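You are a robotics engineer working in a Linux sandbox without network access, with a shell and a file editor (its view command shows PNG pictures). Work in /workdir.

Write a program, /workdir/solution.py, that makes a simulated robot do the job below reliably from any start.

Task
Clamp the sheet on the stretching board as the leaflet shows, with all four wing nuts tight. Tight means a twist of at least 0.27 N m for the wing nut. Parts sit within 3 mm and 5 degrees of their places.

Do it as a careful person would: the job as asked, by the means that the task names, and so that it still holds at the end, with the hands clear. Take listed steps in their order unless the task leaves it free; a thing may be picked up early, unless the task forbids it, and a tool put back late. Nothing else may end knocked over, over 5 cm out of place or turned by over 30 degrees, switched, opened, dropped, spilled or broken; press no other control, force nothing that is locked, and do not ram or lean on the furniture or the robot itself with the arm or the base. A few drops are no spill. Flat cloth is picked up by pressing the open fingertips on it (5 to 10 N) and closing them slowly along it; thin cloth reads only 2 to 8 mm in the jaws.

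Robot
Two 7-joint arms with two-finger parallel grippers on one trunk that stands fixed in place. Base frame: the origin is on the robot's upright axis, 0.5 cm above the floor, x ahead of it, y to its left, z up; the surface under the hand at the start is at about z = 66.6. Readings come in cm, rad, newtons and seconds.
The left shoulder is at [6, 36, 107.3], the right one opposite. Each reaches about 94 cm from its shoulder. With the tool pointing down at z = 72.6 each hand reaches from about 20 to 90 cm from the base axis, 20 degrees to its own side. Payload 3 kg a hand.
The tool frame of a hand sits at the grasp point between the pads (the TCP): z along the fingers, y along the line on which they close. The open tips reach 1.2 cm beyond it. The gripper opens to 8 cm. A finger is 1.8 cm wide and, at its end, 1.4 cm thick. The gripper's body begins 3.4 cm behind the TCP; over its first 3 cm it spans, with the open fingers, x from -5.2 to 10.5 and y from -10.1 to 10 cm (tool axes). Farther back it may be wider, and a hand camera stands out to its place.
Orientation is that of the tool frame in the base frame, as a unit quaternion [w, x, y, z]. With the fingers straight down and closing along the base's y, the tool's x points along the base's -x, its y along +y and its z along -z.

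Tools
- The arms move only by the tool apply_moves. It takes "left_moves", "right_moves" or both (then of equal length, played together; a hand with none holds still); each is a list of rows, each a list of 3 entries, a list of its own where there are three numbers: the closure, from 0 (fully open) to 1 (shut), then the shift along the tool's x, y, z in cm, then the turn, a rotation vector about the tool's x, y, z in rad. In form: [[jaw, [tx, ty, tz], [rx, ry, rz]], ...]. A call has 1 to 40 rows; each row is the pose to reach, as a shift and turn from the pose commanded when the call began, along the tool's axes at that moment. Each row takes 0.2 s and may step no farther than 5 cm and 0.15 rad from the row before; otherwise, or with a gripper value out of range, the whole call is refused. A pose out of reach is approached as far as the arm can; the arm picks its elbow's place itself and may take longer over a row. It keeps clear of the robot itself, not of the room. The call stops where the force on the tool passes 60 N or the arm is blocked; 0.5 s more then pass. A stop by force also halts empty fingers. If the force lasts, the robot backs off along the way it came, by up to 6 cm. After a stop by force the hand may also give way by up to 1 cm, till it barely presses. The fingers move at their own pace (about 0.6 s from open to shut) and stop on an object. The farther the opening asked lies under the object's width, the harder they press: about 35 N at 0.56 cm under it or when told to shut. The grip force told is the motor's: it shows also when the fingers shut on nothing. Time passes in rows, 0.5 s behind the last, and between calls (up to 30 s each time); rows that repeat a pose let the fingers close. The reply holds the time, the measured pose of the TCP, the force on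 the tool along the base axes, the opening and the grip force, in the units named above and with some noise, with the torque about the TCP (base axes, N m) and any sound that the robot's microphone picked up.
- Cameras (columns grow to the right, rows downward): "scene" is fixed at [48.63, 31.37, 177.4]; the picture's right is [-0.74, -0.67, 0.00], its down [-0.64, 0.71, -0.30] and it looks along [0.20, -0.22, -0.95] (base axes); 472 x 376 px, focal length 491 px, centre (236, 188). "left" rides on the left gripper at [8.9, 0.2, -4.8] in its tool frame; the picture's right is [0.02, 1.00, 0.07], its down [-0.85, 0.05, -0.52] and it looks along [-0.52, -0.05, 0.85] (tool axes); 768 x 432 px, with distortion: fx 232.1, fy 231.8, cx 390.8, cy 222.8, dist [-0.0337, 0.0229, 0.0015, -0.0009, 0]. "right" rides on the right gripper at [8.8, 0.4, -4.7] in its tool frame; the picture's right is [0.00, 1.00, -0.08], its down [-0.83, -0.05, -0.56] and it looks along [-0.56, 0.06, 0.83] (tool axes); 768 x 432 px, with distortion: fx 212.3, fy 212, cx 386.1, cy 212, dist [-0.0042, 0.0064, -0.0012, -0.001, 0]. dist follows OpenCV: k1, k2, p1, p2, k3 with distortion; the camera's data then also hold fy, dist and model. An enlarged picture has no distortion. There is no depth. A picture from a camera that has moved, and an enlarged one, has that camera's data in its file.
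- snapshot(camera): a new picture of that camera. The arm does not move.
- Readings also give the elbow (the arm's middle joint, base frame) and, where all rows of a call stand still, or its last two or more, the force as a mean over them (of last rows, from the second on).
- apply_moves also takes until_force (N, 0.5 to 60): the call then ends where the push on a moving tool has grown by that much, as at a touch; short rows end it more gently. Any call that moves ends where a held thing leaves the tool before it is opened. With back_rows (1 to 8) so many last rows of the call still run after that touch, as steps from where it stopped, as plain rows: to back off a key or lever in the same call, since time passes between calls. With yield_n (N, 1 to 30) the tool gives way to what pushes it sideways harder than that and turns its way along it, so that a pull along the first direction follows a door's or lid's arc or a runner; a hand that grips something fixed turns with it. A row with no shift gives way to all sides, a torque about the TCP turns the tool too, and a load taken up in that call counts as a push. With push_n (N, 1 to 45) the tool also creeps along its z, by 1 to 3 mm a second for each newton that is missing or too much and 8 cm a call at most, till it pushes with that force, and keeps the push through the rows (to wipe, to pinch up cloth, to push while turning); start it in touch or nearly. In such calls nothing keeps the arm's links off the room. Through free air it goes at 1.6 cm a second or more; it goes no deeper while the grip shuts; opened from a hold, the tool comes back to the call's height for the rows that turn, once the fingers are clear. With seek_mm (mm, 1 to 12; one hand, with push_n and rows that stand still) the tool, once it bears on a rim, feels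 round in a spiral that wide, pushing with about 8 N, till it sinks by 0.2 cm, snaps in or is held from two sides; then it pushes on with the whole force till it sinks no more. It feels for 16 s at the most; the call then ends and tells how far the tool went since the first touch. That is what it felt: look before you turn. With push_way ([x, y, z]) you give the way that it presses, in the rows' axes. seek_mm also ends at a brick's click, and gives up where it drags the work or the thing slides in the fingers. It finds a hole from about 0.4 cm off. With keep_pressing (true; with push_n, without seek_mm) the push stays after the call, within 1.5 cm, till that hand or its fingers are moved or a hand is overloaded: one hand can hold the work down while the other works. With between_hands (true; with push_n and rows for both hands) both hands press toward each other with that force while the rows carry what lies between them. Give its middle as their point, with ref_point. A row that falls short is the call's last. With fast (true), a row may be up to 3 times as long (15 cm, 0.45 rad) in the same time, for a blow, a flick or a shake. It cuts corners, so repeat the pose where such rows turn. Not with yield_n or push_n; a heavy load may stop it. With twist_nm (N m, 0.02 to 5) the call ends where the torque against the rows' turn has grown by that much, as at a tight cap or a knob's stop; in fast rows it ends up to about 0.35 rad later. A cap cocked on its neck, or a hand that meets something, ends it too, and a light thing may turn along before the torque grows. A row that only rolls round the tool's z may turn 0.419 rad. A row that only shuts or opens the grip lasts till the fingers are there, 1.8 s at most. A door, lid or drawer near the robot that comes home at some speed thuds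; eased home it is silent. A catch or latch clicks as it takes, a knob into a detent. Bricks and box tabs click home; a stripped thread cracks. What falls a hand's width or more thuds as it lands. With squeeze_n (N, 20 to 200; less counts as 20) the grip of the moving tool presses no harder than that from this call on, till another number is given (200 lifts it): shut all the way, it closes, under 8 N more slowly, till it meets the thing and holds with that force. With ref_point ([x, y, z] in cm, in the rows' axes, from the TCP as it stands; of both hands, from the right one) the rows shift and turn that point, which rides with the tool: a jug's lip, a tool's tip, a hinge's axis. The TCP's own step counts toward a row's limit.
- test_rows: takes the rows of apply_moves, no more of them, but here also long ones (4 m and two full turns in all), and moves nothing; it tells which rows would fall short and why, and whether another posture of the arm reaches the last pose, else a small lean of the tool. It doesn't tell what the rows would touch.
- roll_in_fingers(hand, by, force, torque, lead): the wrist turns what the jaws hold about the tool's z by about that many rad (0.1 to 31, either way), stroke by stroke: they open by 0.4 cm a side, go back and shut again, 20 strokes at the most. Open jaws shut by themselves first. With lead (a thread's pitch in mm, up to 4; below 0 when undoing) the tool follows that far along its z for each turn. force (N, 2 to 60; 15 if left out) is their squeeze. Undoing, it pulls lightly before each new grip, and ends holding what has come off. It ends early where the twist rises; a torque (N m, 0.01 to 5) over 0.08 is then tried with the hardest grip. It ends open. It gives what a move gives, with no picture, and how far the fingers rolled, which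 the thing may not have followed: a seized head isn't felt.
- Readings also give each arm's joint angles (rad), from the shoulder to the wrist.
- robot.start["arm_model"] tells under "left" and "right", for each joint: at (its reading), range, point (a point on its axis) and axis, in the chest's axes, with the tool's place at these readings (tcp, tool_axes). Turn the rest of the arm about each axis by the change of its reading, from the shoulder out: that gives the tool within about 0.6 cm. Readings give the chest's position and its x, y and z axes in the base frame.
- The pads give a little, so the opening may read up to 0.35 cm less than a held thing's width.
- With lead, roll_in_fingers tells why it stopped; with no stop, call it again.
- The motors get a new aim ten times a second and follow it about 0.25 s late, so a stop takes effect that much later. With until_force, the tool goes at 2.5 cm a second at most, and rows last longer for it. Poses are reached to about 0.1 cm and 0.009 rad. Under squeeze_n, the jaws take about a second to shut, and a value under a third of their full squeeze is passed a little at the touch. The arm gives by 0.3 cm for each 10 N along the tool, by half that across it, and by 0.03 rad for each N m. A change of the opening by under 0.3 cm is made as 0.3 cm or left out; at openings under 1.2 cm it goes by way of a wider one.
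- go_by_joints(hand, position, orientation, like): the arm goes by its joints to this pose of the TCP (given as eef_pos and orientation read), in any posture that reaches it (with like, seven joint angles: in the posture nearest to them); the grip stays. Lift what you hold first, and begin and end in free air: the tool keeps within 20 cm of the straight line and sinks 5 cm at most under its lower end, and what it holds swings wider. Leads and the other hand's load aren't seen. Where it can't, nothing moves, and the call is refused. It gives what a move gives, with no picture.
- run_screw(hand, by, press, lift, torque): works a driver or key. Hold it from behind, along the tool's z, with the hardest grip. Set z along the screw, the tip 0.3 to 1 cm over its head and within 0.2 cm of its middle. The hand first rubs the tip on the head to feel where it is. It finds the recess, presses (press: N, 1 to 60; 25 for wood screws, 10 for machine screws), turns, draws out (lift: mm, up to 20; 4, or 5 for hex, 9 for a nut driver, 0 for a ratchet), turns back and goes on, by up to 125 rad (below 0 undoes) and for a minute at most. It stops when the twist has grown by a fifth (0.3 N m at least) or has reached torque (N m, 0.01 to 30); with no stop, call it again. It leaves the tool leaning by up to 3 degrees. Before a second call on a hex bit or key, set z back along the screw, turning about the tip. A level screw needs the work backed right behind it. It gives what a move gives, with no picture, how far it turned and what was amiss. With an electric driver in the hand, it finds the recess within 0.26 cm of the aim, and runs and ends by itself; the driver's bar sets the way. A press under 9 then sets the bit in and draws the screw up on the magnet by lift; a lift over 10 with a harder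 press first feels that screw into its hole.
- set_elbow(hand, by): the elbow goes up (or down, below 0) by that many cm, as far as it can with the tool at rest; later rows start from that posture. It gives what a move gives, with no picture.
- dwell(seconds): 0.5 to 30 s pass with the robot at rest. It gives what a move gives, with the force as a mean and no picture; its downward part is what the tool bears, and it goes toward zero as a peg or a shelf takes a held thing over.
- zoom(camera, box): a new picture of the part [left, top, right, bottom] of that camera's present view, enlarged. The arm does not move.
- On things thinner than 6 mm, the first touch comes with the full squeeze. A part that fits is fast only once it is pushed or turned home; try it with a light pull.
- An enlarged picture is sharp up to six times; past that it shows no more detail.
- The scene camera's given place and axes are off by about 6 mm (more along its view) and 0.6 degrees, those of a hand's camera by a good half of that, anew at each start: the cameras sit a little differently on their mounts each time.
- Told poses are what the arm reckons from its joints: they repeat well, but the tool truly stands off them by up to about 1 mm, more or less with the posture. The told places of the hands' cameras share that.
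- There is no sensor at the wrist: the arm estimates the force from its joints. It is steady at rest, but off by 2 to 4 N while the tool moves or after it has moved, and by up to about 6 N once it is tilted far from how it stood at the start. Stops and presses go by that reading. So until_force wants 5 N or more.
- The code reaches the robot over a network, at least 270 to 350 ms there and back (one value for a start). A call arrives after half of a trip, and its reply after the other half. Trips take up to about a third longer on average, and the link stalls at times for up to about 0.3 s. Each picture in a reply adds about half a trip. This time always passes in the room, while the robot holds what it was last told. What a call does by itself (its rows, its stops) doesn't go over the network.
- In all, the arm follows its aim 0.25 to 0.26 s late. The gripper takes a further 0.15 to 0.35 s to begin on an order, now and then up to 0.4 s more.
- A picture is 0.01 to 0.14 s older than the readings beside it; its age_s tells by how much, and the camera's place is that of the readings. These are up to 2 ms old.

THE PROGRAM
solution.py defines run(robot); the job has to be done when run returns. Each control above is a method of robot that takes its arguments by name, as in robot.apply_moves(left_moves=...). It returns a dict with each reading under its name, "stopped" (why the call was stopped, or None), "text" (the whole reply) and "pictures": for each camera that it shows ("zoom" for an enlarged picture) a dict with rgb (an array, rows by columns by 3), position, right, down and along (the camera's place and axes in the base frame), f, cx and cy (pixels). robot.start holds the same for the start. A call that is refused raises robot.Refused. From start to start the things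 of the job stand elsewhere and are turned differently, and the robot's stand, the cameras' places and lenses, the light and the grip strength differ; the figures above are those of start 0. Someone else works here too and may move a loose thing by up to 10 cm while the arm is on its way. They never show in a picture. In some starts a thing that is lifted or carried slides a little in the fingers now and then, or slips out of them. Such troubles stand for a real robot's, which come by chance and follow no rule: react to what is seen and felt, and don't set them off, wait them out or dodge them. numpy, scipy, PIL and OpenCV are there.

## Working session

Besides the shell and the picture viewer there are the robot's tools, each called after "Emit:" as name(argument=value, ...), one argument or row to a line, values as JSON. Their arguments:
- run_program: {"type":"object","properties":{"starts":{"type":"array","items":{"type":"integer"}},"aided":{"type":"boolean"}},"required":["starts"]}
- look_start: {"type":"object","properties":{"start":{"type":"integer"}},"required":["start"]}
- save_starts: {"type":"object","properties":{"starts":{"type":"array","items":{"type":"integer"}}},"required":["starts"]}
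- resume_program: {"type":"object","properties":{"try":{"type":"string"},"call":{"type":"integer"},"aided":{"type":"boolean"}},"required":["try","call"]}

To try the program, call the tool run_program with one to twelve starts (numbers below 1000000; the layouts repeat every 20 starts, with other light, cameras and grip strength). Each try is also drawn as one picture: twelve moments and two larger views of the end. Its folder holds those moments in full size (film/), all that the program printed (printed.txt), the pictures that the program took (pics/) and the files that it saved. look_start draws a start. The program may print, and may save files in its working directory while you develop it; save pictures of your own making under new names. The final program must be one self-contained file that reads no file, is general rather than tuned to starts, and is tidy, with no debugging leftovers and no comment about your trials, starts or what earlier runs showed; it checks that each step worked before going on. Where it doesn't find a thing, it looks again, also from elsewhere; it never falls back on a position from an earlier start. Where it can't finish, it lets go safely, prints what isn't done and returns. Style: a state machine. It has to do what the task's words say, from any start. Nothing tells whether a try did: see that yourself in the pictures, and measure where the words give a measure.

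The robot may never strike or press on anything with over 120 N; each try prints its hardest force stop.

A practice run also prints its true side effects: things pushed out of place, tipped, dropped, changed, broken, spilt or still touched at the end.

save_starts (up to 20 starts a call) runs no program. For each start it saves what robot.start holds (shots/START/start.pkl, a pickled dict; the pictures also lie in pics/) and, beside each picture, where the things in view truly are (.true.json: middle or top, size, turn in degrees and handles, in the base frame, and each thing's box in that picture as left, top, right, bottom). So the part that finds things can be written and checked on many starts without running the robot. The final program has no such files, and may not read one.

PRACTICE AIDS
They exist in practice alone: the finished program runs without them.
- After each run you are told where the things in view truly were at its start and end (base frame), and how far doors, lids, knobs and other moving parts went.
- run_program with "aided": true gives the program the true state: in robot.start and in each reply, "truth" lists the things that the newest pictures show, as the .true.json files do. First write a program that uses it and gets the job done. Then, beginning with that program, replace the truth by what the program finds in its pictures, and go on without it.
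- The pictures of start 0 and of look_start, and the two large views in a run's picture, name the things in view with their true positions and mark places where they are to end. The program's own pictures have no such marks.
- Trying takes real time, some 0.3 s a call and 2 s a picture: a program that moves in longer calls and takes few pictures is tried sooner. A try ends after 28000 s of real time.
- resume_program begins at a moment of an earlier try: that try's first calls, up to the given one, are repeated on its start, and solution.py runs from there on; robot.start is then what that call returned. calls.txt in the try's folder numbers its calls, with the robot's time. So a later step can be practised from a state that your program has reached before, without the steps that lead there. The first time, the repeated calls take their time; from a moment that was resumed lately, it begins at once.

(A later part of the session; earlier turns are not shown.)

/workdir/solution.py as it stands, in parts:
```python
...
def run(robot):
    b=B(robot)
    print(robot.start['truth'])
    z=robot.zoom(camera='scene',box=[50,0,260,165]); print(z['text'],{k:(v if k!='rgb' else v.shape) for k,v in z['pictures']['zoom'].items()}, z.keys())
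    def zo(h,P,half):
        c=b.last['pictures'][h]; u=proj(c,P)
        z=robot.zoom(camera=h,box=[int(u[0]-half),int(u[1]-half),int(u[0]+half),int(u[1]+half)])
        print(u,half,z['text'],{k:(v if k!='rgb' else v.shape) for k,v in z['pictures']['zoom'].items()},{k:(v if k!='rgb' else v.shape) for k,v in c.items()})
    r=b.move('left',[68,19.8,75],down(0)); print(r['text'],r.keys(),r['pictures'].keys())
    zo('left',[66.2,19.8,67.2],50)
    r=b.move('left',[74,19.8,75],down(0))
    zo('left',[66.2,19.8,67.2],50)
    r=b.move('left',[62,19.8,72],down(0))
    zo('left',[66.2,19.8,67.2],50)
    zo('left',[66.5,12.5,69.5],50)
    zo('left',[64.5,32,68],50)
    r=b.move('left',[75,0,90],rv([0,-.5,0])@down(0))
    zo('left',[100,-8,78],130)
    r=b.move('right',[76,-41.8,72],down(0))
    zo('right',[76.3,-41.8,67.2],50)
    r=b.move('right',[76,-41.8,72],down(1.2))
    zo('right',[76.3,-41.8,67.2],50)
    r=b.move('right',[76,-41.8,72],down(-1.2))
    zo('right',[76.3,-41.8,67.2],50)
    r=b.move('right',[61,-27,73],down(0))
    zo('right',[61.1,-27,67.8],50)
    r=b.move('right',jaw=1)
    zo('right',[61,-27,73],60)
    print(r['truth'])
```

```bash
cd /workdir; sed -i "s/c=b.last\['pictures'\]\[h\]; u=proj(c,P)/c=robot.snapshot(camera=h)['pictures'][h]; u=proj(c,P)/; s/print(robot.start\['truth'\])/pass/" solution.py; python3 -c "
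import json,pickle
for i in [5,25,45,1005,0,20]:
    seen={}
    for c in ['scene','left','right']:
        for t in json.load(open(f'shots/{i}/pics/000_{c}.true.json'))['things']:
            k=(t['name'],tuple(t.get('centre',[])))
            seen.setdefault(k,[t,''])[1]+=c[0]
    s=pickle.load(open(f'shots/{i}/start.pkl','rb'))
    print('==',i,s['left_eef_pos'],s['right_eef_pos'],s['pictures']['scene']['position'],s['pictures']['scene']['f'],s['chest position'],s['pictures']['left']['f'],s['pictures']['right']['f'],s['pictures']['left']['rgb'].shape)
    for k,(t,c) in sorted(seen.items()):
        print('  ',t['name'],t['centre'],t['size'],t['yaw'],t['tilt'],t['foot_top_z'],c)
" | tr -d ',' | sed 's/clamp bar/bar/; s/stretching //'
```

```text
== 5 [60.88 28.21 105.48] [58.04 -22.39 107.19] [ -0.66  -7.69 142.3 ] 507.2 [-0.01 0.01 107.31] 235.1 255.8 (432 768 3)
   bar tray [95.3 30.2 79.5] [20.8 32.2 1.3] -128.0 0 [78.9 80.2] slr
   long bar [65.7 -15.0 80.3] [28.9 2.8 1.6] 134.0 0 [79.5 81.0] slr
   long bar [90.9 24.2 80.3] [28.9 2.8 1.6] 141.0 0 [79.5 81.0] slr
   short bar [61.3 -20.8 80.3] [21.4 2.8 1.6] -31.0 0 [79.5 81.0] slr
   short bar [96.3 30.3 80.3] [21.4 2.8 1.6] -29.0 0 [79.5 81.0] slr
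   board [79.5 3.6 81.2] [30.2 22.8 4.6] -125.0 0 [78.9 83.5] slr
   wing nut [65.1 -29.3 80.2] [3.7 1.5 2.0] -174.0 90 [79.5 81.0] slr
   wing nut [72.3 -14.6 79.6] [3.7 1.5 2.0] -40.0 90 [78.3 80.8] slr
   wing nut [93.1 16.8 79.7] [3.7 1.5 2.0] 52.0 79 [78.1 81.3] slr
   wing nut [96.3 36.1 80.2] [3.7 1.5 2.0] -111.0 90 [79.5 81.0] slr
   wing nut tray [60.3 -19.7 79.5] [20.8 32.2 1.3] -131.0 0 [78.9 80.2] slr
== 25 [57.17 25.94 103.95] [56.19 -19.92 111.92] [  9.88  -9.51 156.58] 481.4 [-0.01 0.02 107.29] 304.9 220.3 (432 768 3)
   long bar [65.7 -15.0 80.3] [28.9 2.8 1.6] 134.0 0 [79.5 81.0] slr
   long bar [90.9 24.2 80.3] [28.9 2.8 1.6] 141.0 0 [79.5 81.0] slr
   short bar [61.3 -20.8 80.3] [21.4 2.8 1.6] -31.0 0 [79.5 81.0] slr
   short bar [96.3 30.3 80.3] [21.4 2.8 1.6] -29.0 0 [79.5 81.0] slr
   board [79.5 3.6 81.2] [30.2 22.8 4.6] -125.0 0 [78.9 83.5] slr
   wing nut [65.1 -29.3 80.2] [3.7 1.5 2.0] -174.0 90 [79.5 81.0] slr
   wing nut [72.3 -14.6 79.6] [3.7 1.5 2.0] -39.0 90 [78.3 80.8] slr
   wing nut [92.6 16.6 79.6] [3.7 1.5 2.0] 59.0 90 [78.3 80.8] slr
   wing nut [96.3 36.1 80.2] [3.7 1.5 2.0] -111.0 90 [79.5 81.0] slr
   wing nut tray [60.3 -19.7 79.5] [20.8 32.2 1.3] -131.0 0 [78.9 80.2] slr
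== 45 [56.04 28.0 113.86] [53.5 -16.94 103.57] [ 82.06  62.2  168.47] 399.9 [-0.0 -0.0 107.31] 233.3 268.0 (432 768 3)
   long bar [65.7 -15.0 80.3] [28.9 2.8 1.6] 134.0 0 [79.5 81.0] slr
   long bar [90.9 24.2 80.3] [28.9 2.8 1.6] 141.0 0 [79.5 81.0] slr
   short bar [61.3 -20.8 80.3] [21.4 2.8 1.6] -31.0 0 [79.5 81.0] slr
   short bar [96.3 30.3 80.3] [21.4 2.8 1.6] -29.0 0 [79.5 81.0] slr
   board [79.5 3.6 81.2] [30.2 22.8 4.6] -125.0 0 [78.9 83.5] slr
   wing nut [65.1 -29.3 80.2] [3.7 1.5 2.0] -174.0 90 [79.5 81.0] slr
   wing nut [72.7 -15.0 79.6] [3.7 1.5 2.0] -43.0 90 [78.3 80.8] slr
   wing nut [92.4 16.7 79.6] [3.7 1.5 2.0] 62.0 90 [78.3 80.8] slr
   wing nut [96.3 36.1 80.2] [3.7 1.5 2.0] -111.0 90 [79.5 81.0] slr
   wing nut tray [60.3 -19.7 79.5] [20.8 32.2 1.3] -131.0 0 [78.9 80.2] slr
== 1005 [49.6 23.22 112.46] [66.15 -21.08 112.01] [ 61.77  72.5  160.78] 493.0 [0.0 0.01 107.31] 264.5 260.5 (432 768 3)
   long bar [65.7 -15.0 80.3] [28.9 2.8 1.6] 134.0 0 [79.5 81.0] slr
   long bar [90.9 24.2 80.3] [28.9 2.8 1.6] 141.0 0 [79.5 81.0] slr
   short bar [61.3 -20.8 80.3] [21.4 2.8 1.6] -31.0 0 [79.5 81.0] slr
   short bar [96.3 30.3 80.3] [21.4 2.8 1.6] -29.0 0 [79.5 81.0] slr
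   stretcher leaflet [99.5 -13.0 92.1] [43.4 19.9 26.5] -124.0 0 [78.9 105.3] slr
   board [79.5 3.6 81.2] [30.2 22.8 4.6] -125.0 0 [78.9 83.5] slr
   wing nut [65.1 -29.3 80.2] [3.7 1.5 2.0] -174.0 90 [79.5 81.0] slr
   wing nut [72.3 -15.0 79.5] [3.7 1.5 2.0] -37.0 115 [78.3 80.8] slr
   wing nut [92.4 16.6 79.6] [3.7 1.5 2.0] 63.0 90 [78.3 80.8] slr
   wing nut [96.3 36.1 80.2] [3.7 1.5 2.0] -111.0 90 [79.5 81.0] slr
   wing nut tray [60.3 -19.7 79.5] [20.8 32.2 1.3] -131.0 0 [78.9 80.2] slr
== 0 [50.14 16.72 94.6] [63.96 -28.28 96.18] [ 48.63  31.37 177.4 ] 490.7 [0.01 -0.01 107.29] 232.1 212.3 (432 768 3)
   bar tray [80.0 32.1 67.2] [18.2 28.2 1.1] -116.0 0 [66.6 67.7] slr
   long bar [73.0 -19.5 67.8] [25.3 2.4 1.4] 147.0 0 [67.1 68.5] slr
   long bar [74.8 26.7 67.8] [25.3 2.4 1.4] 153.0 0 [67.1 68.5] slr
   short bar [69.4 -23.4 67.8] [18.7 2.4 1.4] 152.0 0 [67.1 68.5] slr
   short bar [77.8 32.6 67.8] [18.7 2.4 1.4] 157.0 0 [67.1 68.5] slr
   board [76.0 2.5 68.6] [26.4 19.9 4.1] -11.0 0 [66.6 70.6] slr
   wing nut [61.1 -27.0 67.8] [3.3 1.3 1.7] 126.0 90 [67.1 68.4] slr
   wing nut [66.2 19.8 67.2] [3.3 1.3 1.7] 15.0 90 [66.6 67.9] slr
   wing nut [76.3 -41.8 67.2] [3.3 1.3 1.7] -59.0 90 [66.6 67.9] slr
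   wing nut [83.0 46.7 67.2] [3.3 1.3 1.7] 105.0 90 [66.6 67.9] slr
   wing nut tray [69.9 -23.0 67.2] [18.2 28.2 1.1] -117.0 0 [66.6 67.7] slr
== 20 [55.16 27.99 91.72] [58.75 -27.38 98.69] [ 54.46  40.69 175.17] 445.6 [-0.0 -0.02 107.3] 264.4 273.5 (432 768 3)
   bar tray [80.0 32.1 67.2] [18.2 28.2 1.1] -116.0 0 [66.6 67.7] slr
   long bar [73.0 -19.5 67.8] [25.3 2.4 1.4] 147.0 0 [67.1 68.5] slr
   long bar [74.8 26.8 67.8] [25.3 2.4 1.4] 153.0 0 [67.1 68.5] slr
   short bar [69.4 -23.4 67.8] [18.7 2.4 1.4] 152.0 0 [67.1 68.5] slr
   short bar [77.8 32.6 67.8] [18.7 2.4 1.4] 157.0 0 [67.1 68.5] slr
   board [76.0 2.5 68.6] [26.4 19.9 4.1] -11.0 0 [66.6 70.6] slr
   wing nut [61.1 -27.0 67.8] [3.3 1.3 1.7] 126.0 90 [67.1 68.4] slr
   wing nut [66.2 19.8 67.2] [3.3 1.3 1.7] 15.0 90 [66.6 67.9] slr
   wing nut [76.3 -41.8 67.2] [3.3 1.3 1.7] -59.0 90 [66.6 67.9] slr
   wing nut [83.0 46.8 67.2] [3.3 1.3 1.7] 105.0 90 [66.6 67.9] slr
   wing nut tray [69.9 -23.0 67.2] [18.2 28.2 1.1] -117.0 0 [66.6 67.7] slr
```

Emit:
run_program(
  starts=[0],
  aided=true,
)

```text
start 0: the program ran to its end; ended at 34 s after 32 calls; force stops 0; side effects: none; picture: runs/005_start0/film.png
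truly, at the start (base frame, cm): stretching board middle [76.0, 2.5, 68.6], turned -11.0 degrees; short clamp bar middle [77.8, 32.6, 67.8], turned 157.0 degrees; long clamp bar middle [74.8, 26.7, 67.8], turned 153.0 degrees; short clamp bar middle [69.4, -23.4, 67.8], turned 152.0 degrees; long clamp bar middle [73.0, -19.5, 67.8], turned 147.0 degrees; wing nut middle [83.0, 46.7, 67.2], turned 105.0 degrees; wing nut middle [66.2, 19.8, 67.2], turned 15.0 degrees; wing nut middle [76.3, -41.8, 67.2], turned -59.0 degrees; wing nut middle [61.1, -27.0, 67.8], turned 126.0 degrees; wing nut tray middle [69.9, -23.0, 67.2], turned -117.0 degrees; clamp bar tray middle [80.0, 32.1, 67.2], turned -116.0 degrees
truly, at the end (base frame, cm): stretching board middle [76.0, 2.5, 68.6], turned -11.0 degrees; short clamp bar middle [77.8, 32.6, 67.8], turned 157.0 degrees; long clamp bar middle [74.8, 26.7, 67.8], turned 153.0 degrees; short clamp bar middle [69.4, -23.4, 67.8], turned 152.0 degrees; long clamp bar middle [73.0, -19.5, 67.8], turned 147.0 degrees; wing nut middle [83.0, 46.7, 67.2], turned 105.0 degrees; wing nut middle [71.5, 18.8, 67.2], turned 28.0 degrees; wing nut middle [76.3, -41.8, 67.2], turned -59.0 degrees; wing nut middle [61.1, -27.0, 67.8], turned 126.0 degrees; wing nut tray middle [69.9, -23.0, 67.2], turned -117.0 degrees; stretcher leaflet middle [102.2, -1.6, 78.2], turned -101.0 degrees; sample pan tin middle [74.4, -63.3, 65.1], turned 35.0 degrees; clamp bar tray middle [80.0, 32.1, 67.2], turned -116.0 degrees
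truly, parts that move: teal mailer left inner wall turns from 90 (shut) to 0 (open) degrees: -0 at the start, -0 to -0 on the way, -0 at the end; teal mailer left wall top turns from 90 (shut) to 0 (open) degrees: -0 at the start, -0 to -0 on the way, -0 at the end; teal mailer left outer wall turns from 90 (shut) to 0 (open) degrees: -0 at the start, -0 to -0 on the way, -0 at the end
radial', 'age_s': 0.117, 'rgb': (432, 768, 3)}
[368.07610891 322.9298858 ] 60 3.61 times; it has an f, cx and cy of its own {'position': array([ 52.31, -26.61,  77.73]), 'right': array([0.0025, 0.9969, 0.0791]), 'down': array([ 0.829 , -0.0463,  0.5573]), 'along': array([ 0.5592,  0.0642, -0.8266]), 'f': 765.5, 'cx': 448.7, 'cy': -180.7, 'age_s': 0.127, 'rgb': (435, 768, 3)} {'position': array([ 52.31, -26.61,  77.73]), 'right': array([0.0025, 0.9969, 0.0791]), 'down': array([ 0.829 , -0.0463,  0.5572]), 'along': array([ 0.5592,  0.0642, -0.8266]), 'f': 212.3, 'cx': 386.1, 'cy': 212.0, 'fy': 212.0, 'dist': array([-0.0042,  0.0064, -0.0012, -0.001 ,  0.    ]), 'model': 'radial', 'age_s': 0.105, 'rgb': (432, 768, 3)}
[{'name': 'stretching board', 'centre': [76.0, 2.5, 68.6], 'size': [26.4, 19.9, 4.1], 'yaw': -11.0, 'tilt': 0, 'foot_top_z': [66.6, 70.6]}, {'name': 'short clamp bar', 'centre': [77.8, 32.6, 67.8], 'size': [18.7, 2.4, 1.4], 'yaw': 157.0, 'tilt': 0, 'foot_top_z': [67.1, 68.5]}, {'name': 'long clamp bar', 'centre': [74.8, 26.7, 67.8], 'size': [25.3, 2.4, 1.4], 'yaw': 153.0, 'tilt': 0, 'foot_top_z': [67.1, 68.5]}, {'name': 'short clamp bar', 'centre': [69.4, -23.4, 67.8], 'size': [18.7, 2.4, 1.4], 'yaw': 152.0, 'tilt': 0, 'foot_top_z': [67.1, 68.5]}, {'name': 'long clamp bar', 'centre': [73.0, -19.5, 67.8], 'size': [25.3, 2.4, 1.4], 'yaw': 147.0, 'tilt': 0, 'foot_top_z': [67.1, 68.5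]}, {'name': 'wing nut', 'centre': [83.0, 46.7, 67.2], 'size': [3.3, 1.3, 1.7], 'yaw': 105.0, 'tilt': 90, 'foot_top_z': [66.6, 67.9]}, {'name': 'wing nut', 'centre': [71.5, 18.8, 67.2], 'size': [3.3, 1.3, 1.7], 'yaw': 28.0, 'tilt': 90, 'foot_top_z': [66.1, 68.3]}, {'name': 'wing nut', 'centre': [76.3, -41.8, 67.2], 'size': [3.3, 1.3, 1.7], 'yaw': -59.0, 'tilt': 90, 'foot_top_z': [66.6, 67.9]}, {'name': 'wing nut', 'centre': [61.1, -27.0, 67.8], 'size': [3.3, 1.3, 1.7], 'yaw': 126.0, 'tilt': 90, 'foot_top_z': [67.1, 68.4]}, {'name': 'wing nut tray', 'centre': [69.9, -23.0, 67.2], 'size': [18.2, 28.2, 1.1], 'yaw': -117.0, 'tilt': 0, 'foot_top_z': [66.6, 67.7]}, {'name': 'stretcher leaflet', 'centre': [102.2, -1.6, 78.2], 'size': [39.0, 17.9, 23.2], 'yaw': -101.0, 'tilt': 0, 'foot_top_z': [66.6, 89.8]}, {'name': 'sample pan tin', 'centre': [74.4, -63.3, 65.1], 'size': [6.3, 4.0, 1.6], 'yaw': 35.0, 'tilt': 0, 'foot_top_z': [64.3, 65.9]}, {'name': 'clamp bar tray', 'centre': [80.0, 32.1, 67.2], 'size': [18.2, 28.2, 1.1], 'yaw': -116.0, 'tilt': 0, 'foot_top_z': [66.6, 67.7]}]
```

```bash
cd /workdir; ls runs/005_start0 runs/005_start0/pics | tr '\n' ' '; cat > dev/mont.py <<'EOF'
import sys,cv2,numpy as np
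# mont.py out cols width files...
out,cols,w=sys.argv[1],int(sys.argv[2]),int(sys.argv[3])
ims=[]
for f in sys.argv[4:]:
    im=cv2.imread(f); im=cv2.resize(im,(w,int(im.shape[0]*w/im.shape[1])),interpolation=cv2.INTER_AREA)
    cv2.putText(im,f.split('/')[-1][:-4],(3,14),0,.5,(0,0,255),1); ims.append(im)
h=max(i.shape[0] for i in ims)
ims=[np.pad(i,((0,h-i.shape[0]),(0,0),(0,0))) for i in ims]
while len(ims)%cols: ims.append(np.zeros_like(ims[0]))
cv2.imwrite(out,np.vstack([np.hstack(ims[i:i+cols]) for i in range(0,len(ims),cols)]))
EOF
python3 dev/mont.py tmp/m.png 3 640 runs/005_start0/pics/*zoom*.png
```

```text
runs/005_start0: calls.txt film film.png pics printed.txt solution.py  runs/005_start0/pics: 000_left.json 000_left.png 000_right.json 000_right.png 000_scene.json 000_scene.png 001_zoom.json 001_zoom.png 003_left.json 003_left.png 004_zoom.json 004_zoom.png 007_left.json 007_left.png 008_zoom.json 008_zoom.png 010_left.json 010_left.png 011_zoom.json 011_zoom.png 012_left.json 012_left.png 013_zoom.json 013_zoom.png 014_left.json 014_left.png 016_zoom.json 016_zoom.png 018_left.json 018_left.png 019_zoom.json 019_zoom.png 022_right.json 022_right.png 023_zoom.json 023_zoom.png 025_right.json 025_right.png 026_zoom.json 026_zoom.png 029_right.json 029_right.png 030_zoom.json 030_zoom.png 032_right.json 032_right.png 033_zoom.json 033_zoom.png 036_right.json 036_right.png 037_zoom.json 037_zoom.png 
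```

View /workdir/tmp/m.png

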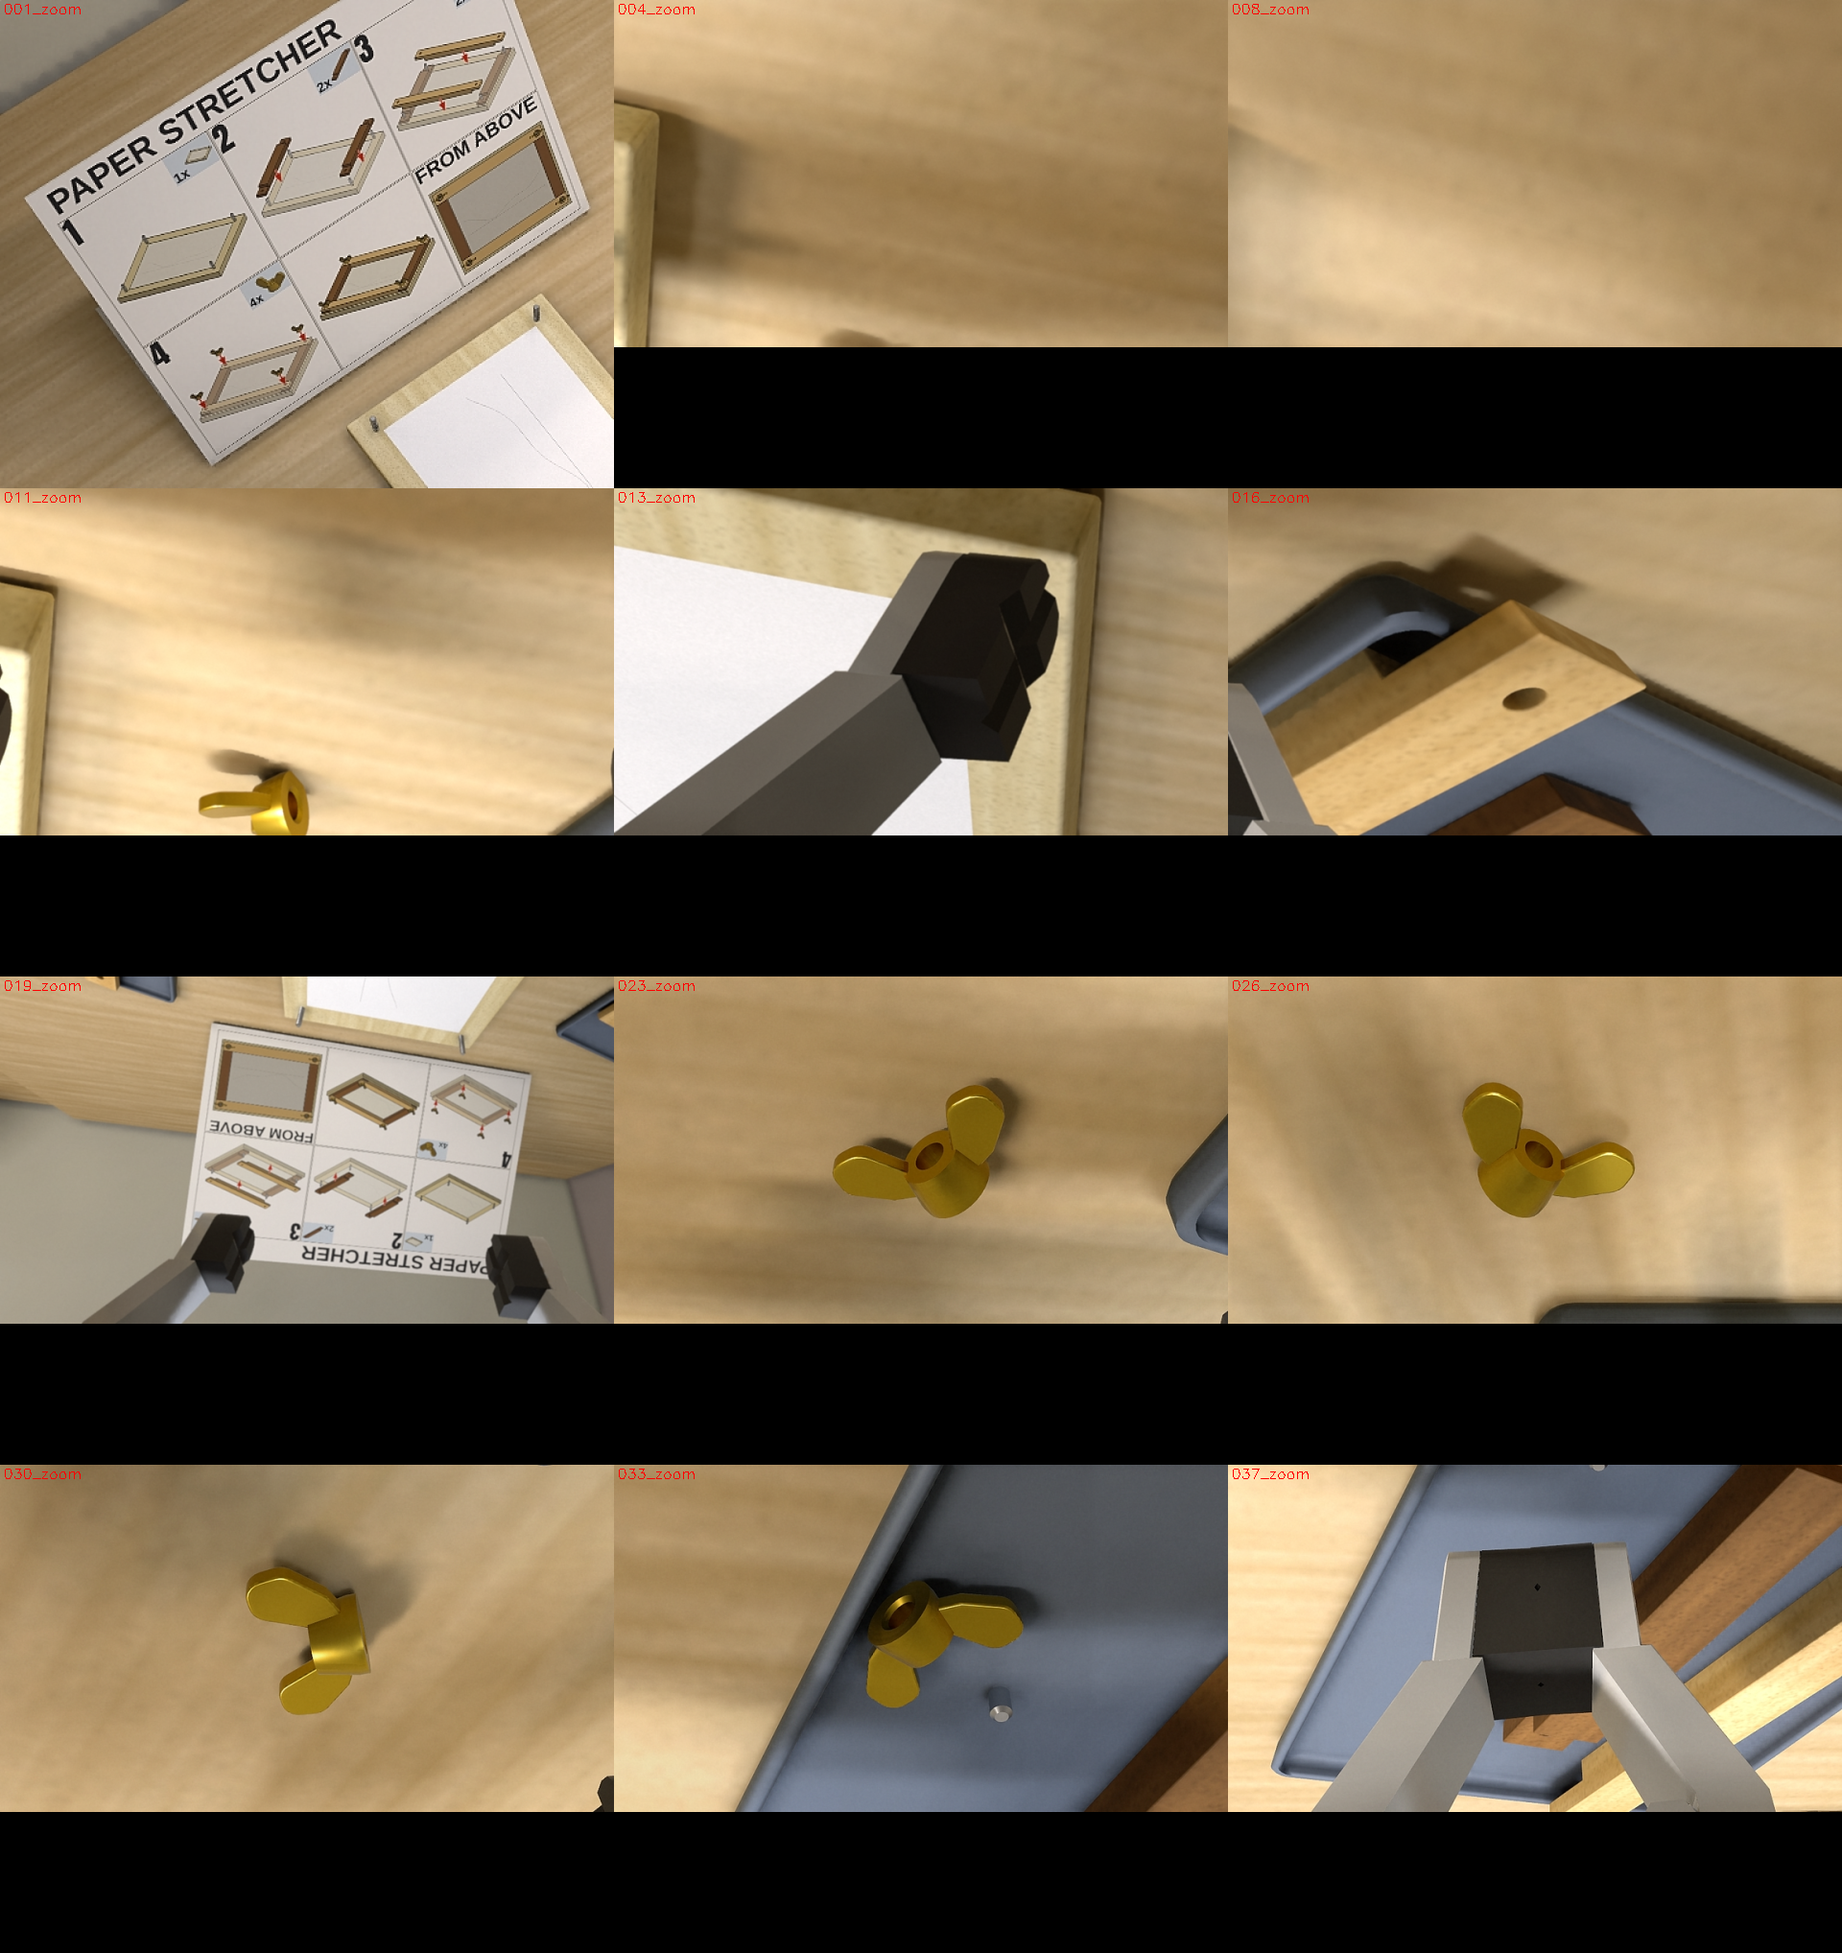

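```bash
cd /workdir; cat > dev/truth.py <<'EOF'
import json,pickle,numpy as np
def things(i):
    seen={}
    for c in ['scene','left','right']:
        for t in json.load(open(f'/workdir/shots/{i}/pics/000_{c}.true.json'))['things']:
            seen[(t['name'],tuple(t.get('centre',[])))]=t
    return [seen[k] for k in sorted(seen)]
EOF
cd dev; python3 -c "
from truth import *
def marg(p,z):
    out=[]
    for s in (36,-36):
        d=np.hypot(p[0]-6,p[1]-s); out.append(np.sqrt(71.9**2-(107.3-z-20.7)**2)+8.8-d)
    return out
for i in range(20):
    T=things(i); b=[t for t in T if 'board' in t['name']][0]
    a=np.radians(b['yaw']); u=np.array([np.cos(a),np.sin(a)]); v=np.array([-u[1],u[0]]); k=b['size'][0]/26.4
    st=[np.array(b['centre'][:2])+u*sx*11.45*k+v*sy*8.15*k for sx in(1,-1) for sy in (1,-1)]
    print(i,'k %.2f kz %.2f'%(k,b['size'][2]/4.1),'studs',' '.join('%d/%d'%tuple(marg(p,b['foot_top_z'][1]+2)) for p in st),'| nuts',[int(max(marg(t['centre'],t['centre'][2]+1))) for t in T if t['name']=='wing nut'],'| bars',[int(max(marg(t['centre'],t['centre'][2]+1))) for t in T if t['name'].endswith('clamp bar')])
"; cat ../runs/005_start0/calls.txt | head -12; cut -c1-200 ../runs/005_start0/printed.txt | head -3
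```

```text
0 k 1.00 kz 1.00 studs -7/-14 -11/-5 14/1 9/13 | nuts [22, 15, 7, 0] | bars [9, 9, 13, 6]
1 k 1.05 kz 1.00 studs 38/28 50/14 20/10 28/0 | nuts [49, 45, 41, 17] | bars [37, 24, 40, 28]
2 k 1.22 kz 1.12 studs 25/29 44/23 13/1 28/-1 | nuts [40, 34, 29, 20] | bars [38, 22, 41, 24]
3 k 0.99 kz 0.98 studs 7/21 20/34 17/6 32/16 | nuts [52, 37, 41, 12] | bars [37, 30, 42, 29]
4 k 1.15 kz 1.22 studs 0/2 15/19 10/-10 28/3 | nuts [40, 30, 22, 20] | bars [27, 22, 25, 24]
5 k 1.14 kz 1.12 studs -7/3 11/13 -11/-18 5/-11 | nuts [21, 10, -8, -9] | bars [17, -5, 23, -9]
6 k 1.05 kz 1.05 studs -2/7 13/20 1/-8 18/1 | nuts [33, 26, 24, 7] | bars [24, 14, 26, 14]
7 k 1.03 kz 0.93 studs 37/12 20/3 25/32 11/19 | nuts [37, 34, 26, 22] | bars [37, 34, 39, 36]
8 k 1.17 kz 1.29 studs -1/13 12/31 12/1 29/15 | nuts [39, 35, 27, 17] | bars [26, 20, 31, 22]
9 k 1.15 kz 1.15 studs 4/19 20/34 14/2 32/13 | nuts [32, 32, 24, 21] | bars [37, 23, 39, 26]
10 k 1.08 kz 1.12 studs 12/-9 11/4 37/1 35/17 | nuts [35, 19, 18, 10] | bars [28, 12, 23, 17]
11 k 1.17 kz 1.20 studs 13/36 26/24 -6/12 2/3 | nuts [39, 33, 33, 22] | bars [32, 23, 31, 26]
12 k 1.22 kz 1.32 studs 46/16 27/5 28/39 14/24 | nuts [44, 33, 28, 19] | bars [36, 34, 41, 34]
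13 k 1.14 kz 1.27 studs 55/10 38/-2 35/29 24/13 | nuts [50, 38, 24, 35] | bars [49, 30, 46, 32]
14 k 1.12 kz 1.20 studs 8/25 20/40 21/9 38/21 | nuts [42, 51, 31, 30] | bars [40, 33, 47, 37]
15 k 1.03 kz 1.00 studs 13/-3 4/2 33/16 20/24 | nuts [29, 21, 21, 19] | bars [20, 23, 23, 23]
16 k 1.00 kz 0.98 studs 18/1 9/10 37/18 25/29 | nuts [44, 39, 26, 14] | bars [29, 19, 28, 22]
17 k 1.07 kz 1.10 studs 17/25 26/14 -2/4 4/-4 | nuts [34, 17, 13, 9] | bars [17, 13, 21, 14]
18 k 1.12 kz 1.20 studs 30/20 13/9 15/40 1/24 | nuts [36, 28, 22, 16] | bars [32, 28, 29, 29]
19 k 1.08 kz 1.02 studs 3/-3 0/9 28/10 23/25 | nuts [42, 42, 8, -4] | bars [34, 14, 37, 15]
1 0.2 s zoom
2 2.7 s apply_moves
3 3.0 s snapshot
4 3.6 s zoom
5 5.0 s apply_moves
6 5.4 s snapshot
7 5.9 s zoom
8 7.8 s apply_moves
9 8.1 s snapshot
10 8.6 s zoom
11 9.2 s snapshot
12 9.7 s zoom
2.25 times; it has an f, cx and cy of its own {'position': array([ 48.63,  31.37, 177.4 ]), 'right': array([-0.7395, -0.6731,  0.    ]), 'down': array([-0.6424,  0.7058, -0.2985]), 'along': array([ 0.
clock: 2.7
left_eef_pos: [68.02, 19.87, 75.07]
```

View /workdir/runs/005_start0/film.png

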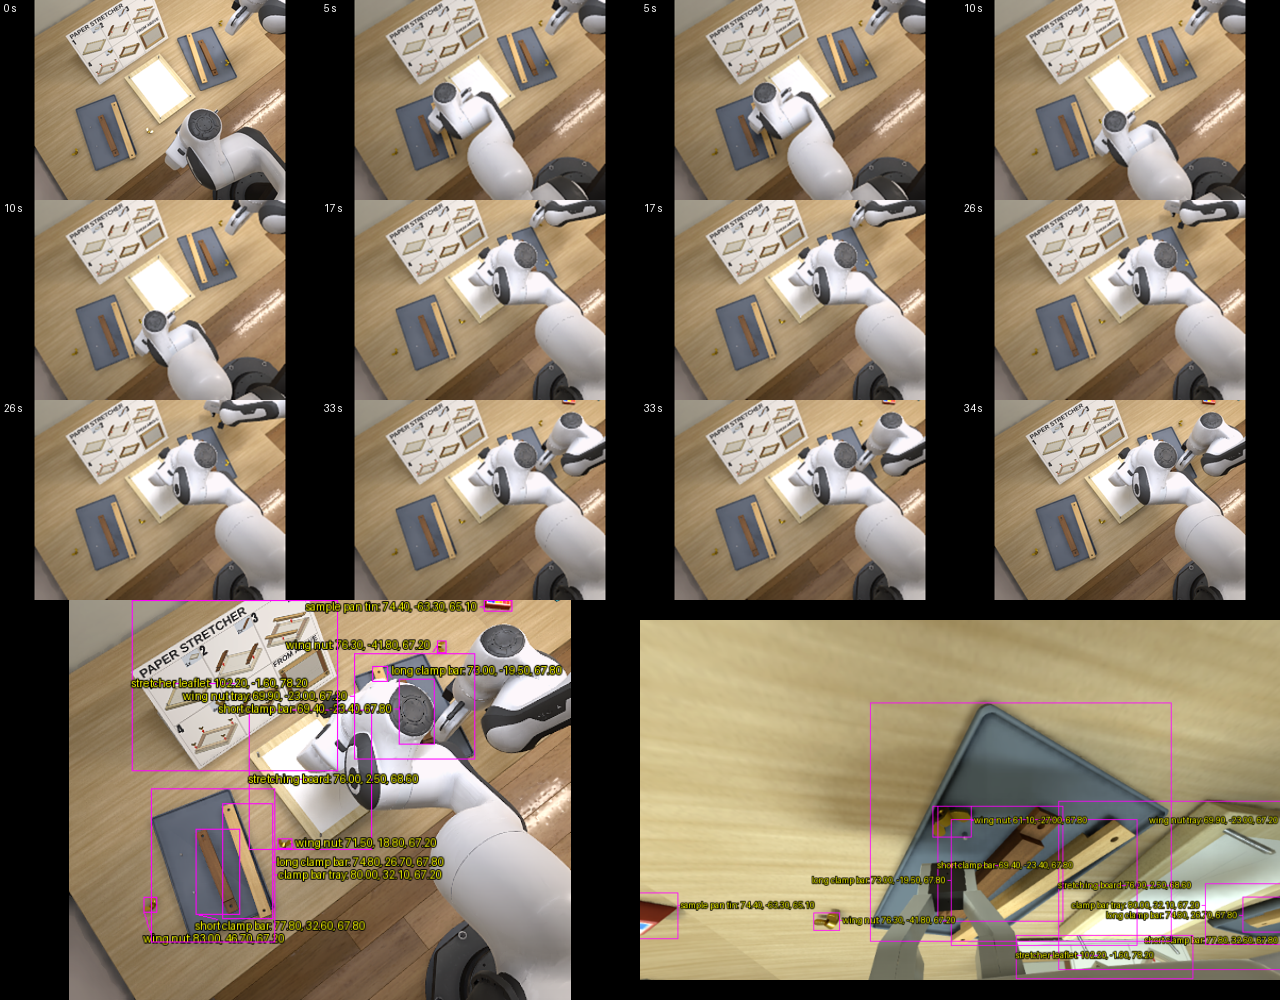

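```bash
cd /workdir/dev; cat > ortho.py <<'EOF'
from truth import *
import cv2
def proj(c,P):
    d=P-c['position']; w=d@c['along']; x=d@c['right']/w; y=d@c['down']/w
    if 'dist' in c:
        k1,k2,p1,p2,k3=c['dist']; r=x*x+y*y; f=1+k1*r+k2*r*r
        x,y=x*f+2*p1*x*y+p2*(r+2*x*x),y*f+p1*(r+2*y*y)+2*p2*x*y
        w=np.where(r>5,-1,w)
    u=np.stack([c['cx']+c['f']*x,c['cy']+c.get('fy',c['f'])*y],-1); u[w<=0]=-99; return u.astype('f4')
ims=[]
for i in range(20):
    T=things(i); b=[t for t in T if 'board' in t['name']][0]; z=b['foot_top_z'][0]
    s=pickle.load(open(f'../shots/{i}/start.pkl','rb'))
    k=2.8
    X,Y=np.meshgrid(120-np.arange(int(110*k))/k,85-np.arange(int(165*k))/k,indexing='ij')
    P=np.stack([X,Y,X*0+z],-1); out=np.zeros(X.shape+(3,),'u1')
    mid=(s['left_eef_pos'][1]+s['right_eef_pos'][1])/2
    for c in ['scene','right','left']:
        u=proj(s['pictures'][c],P); im=cv2.remap(np.array(s['pictures'][c]['rgb']),u[...,0],u[...,1],cv2.INTER_LINEAR)
        m=im.sum(-1)>0
        if c=='left': m&=Y>mid
        out[m]=im[m]
    for x in range(20,120,20): cv2.putText(out,str(x),(0,int((120-x)*k)),0,.35,(255,0,0)); cv2.line(out,(0,int((120-x)*k)),(15,int((120-x)*k)),(255,0,0))
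    for y in range(-60,80,20): cv2.putText(out,str(y),(int((85-y)*k),300),0,.35,(255,0,0))
    for y in (36,-36): cv2.circle(out,(int((85-y)*k),int(114*k)),int(k*(np.sqrt(71.9**2-(107.3-z-26)**2)+8.8)),(0,0,255))
    cv2.putText(out,str(i),(30,20),0,.7,(255,0,0),2); ims.append(out)
    print(i,[ (c, s['pictures'][c]['rgb'].shape[:2],s['pictures'][c]['f'],s['pictures'][c].get('model')) for c in ('left','right')], np.round(s['pictures']['left']['position']-s['left_eef_pos'],1),s['pictures']['left']['along'])
cv2.imwrite('../tmp/o.png',np.vstack([np.hstack(ims[r*4:r*4+4]) for r in range(5)])[...,::-1])
EOF
python3 ortho.py
```

```text
0 [('left', (432, 768), 232.1, 'radial'), ('right', (432, 768), 212.3, 'radial')] [-8.9  0.1  4.9] [ 0.5202 -0.0474 -0.8527]
1 [('left', (432, 768), 274.6, 'radial'), ('right', (432, 768), 231.4, 'radial')] [-8.6 -0.5  5.4] [ 0.6024  0.0267 -0.7978]
2 [('left', (432, 768), 356.6, 'radial'), ('right', (432, 768), 218.9, 'radial')] [-9.  -0.2  5.3] [ 0.5269  0.0035 -0.85  ]
3 [('left', (432, 768), 294.9, 'radial'), ('right', (432, 768), 230.3, 'radial')] [-9.4 -0.2  5.2] [ 0.5602 -0.0046 -0.8284]
4 [('left', (432, 768), 214.5, 'radial'), ('right', (432, 768), 254.6, 'radial')] [-9.1  0.6  5.1] [ 0.5279 -0.0503 -0.8478]
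5 [('left', (432, 768), 235.1, 'radial'), ('right', (432, 768), 255.8, 'radial')] [-8.2  0.5  4.8] [ 0.5657 -0.0677 -0.8219]
6 [('left', (432, 768), 259.8, 'radial'), ('right', (432, 768), 267.5, 'radial')] [-9.2  0.5  5.5] [ 0.5151  0.0654 -0.8547]
7 [('left', (432, 768), 241.2, 'radial'), ('right', (432, 768), 221.1, 'radial')] [-8.3 -0.2  5. ] [ 0.555   0.0091 -0.8318]
8 [('left', (432, 768), 254.2, 'radial'), ('right', (432, 768), 306.7, 'radial')] [-8.5 -0.4  4.9] [ 0.5903 -0.034  -0.8065]
9 [('left', (432, 768), 253.0, 'radial'), ('right', (432, 768), 276.4, 'radial')] [-8.9  0.3  5.2] [ 0.5621 -0.0582 -0.825 ]
10 [('left', (432, 768), 236.5, 'radial'), ('right', (432, 768), 251.3, 'radial')] [-9.4 -0.1  5.2] [ 0.6219 -0.0033 -0.783 ]
11 [('left', (432, 768), 262.1, 'radial'), ('right', (432, 768), 240.4, 'radial')] [-8.7  0.2  5.1] [ 0.5095 -0.0086 -0.8604]
12 [('left', (432, 768), 212.2, 'radial'), ('right', (432, 768), 213.7, 'radial')] [-8.9  0.4  5.3] [ 0.5631  0.0321 -0.8257]
13 [('left', (432, 768), 201.9, 'radial'), ('right', (432, 768), 213.0, 'radial')] [-9.3 -0.   5. ] [ 0.5796 -0.02   -0.8146]
14 [('left', (432, 768), 260.5, 'radial'), ('right', (432, 768), 237.2, 'radial')] [-8.6  0.2  5.4] [ 0.5756  0.0312 -0.8172]
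15 [('left', (432, 768), 231.2, 'radial'), ('right', (432, 768), 210.9, 'radial')] [-8.7  0.5  4.9] [ 0.5073  0.0677 -0.8591]
16 [('left', (432, 768), 250.1, 'radial'), ('right', (432, 768), 222.4, 'radial')] [-8.4  0.1  5. ] [ 0.6168  0.0458 -0.7858]
17 [('left', (432, 768), 226.9, 'radial'), ('right', (432, 768), 212.4, 'radial')] [-9.  -0.6  5. ] [ 0.5086 -0.0632 -0.8586]
18 [('left', (432, 768), 204.0, 'radial'), ('right', (432, 768), 263.0, 'radial')] [-9.2 -0.4  5.1] [ 0.5157 -0.0052 -0.8567]
19 [('left', (432, 768), 271.9, 'radial'), ('right', (432, 768), 246.1, 'radial')] [-9.   0.2  5. ] [ 0.4969  0.0057 -0.8678]
```

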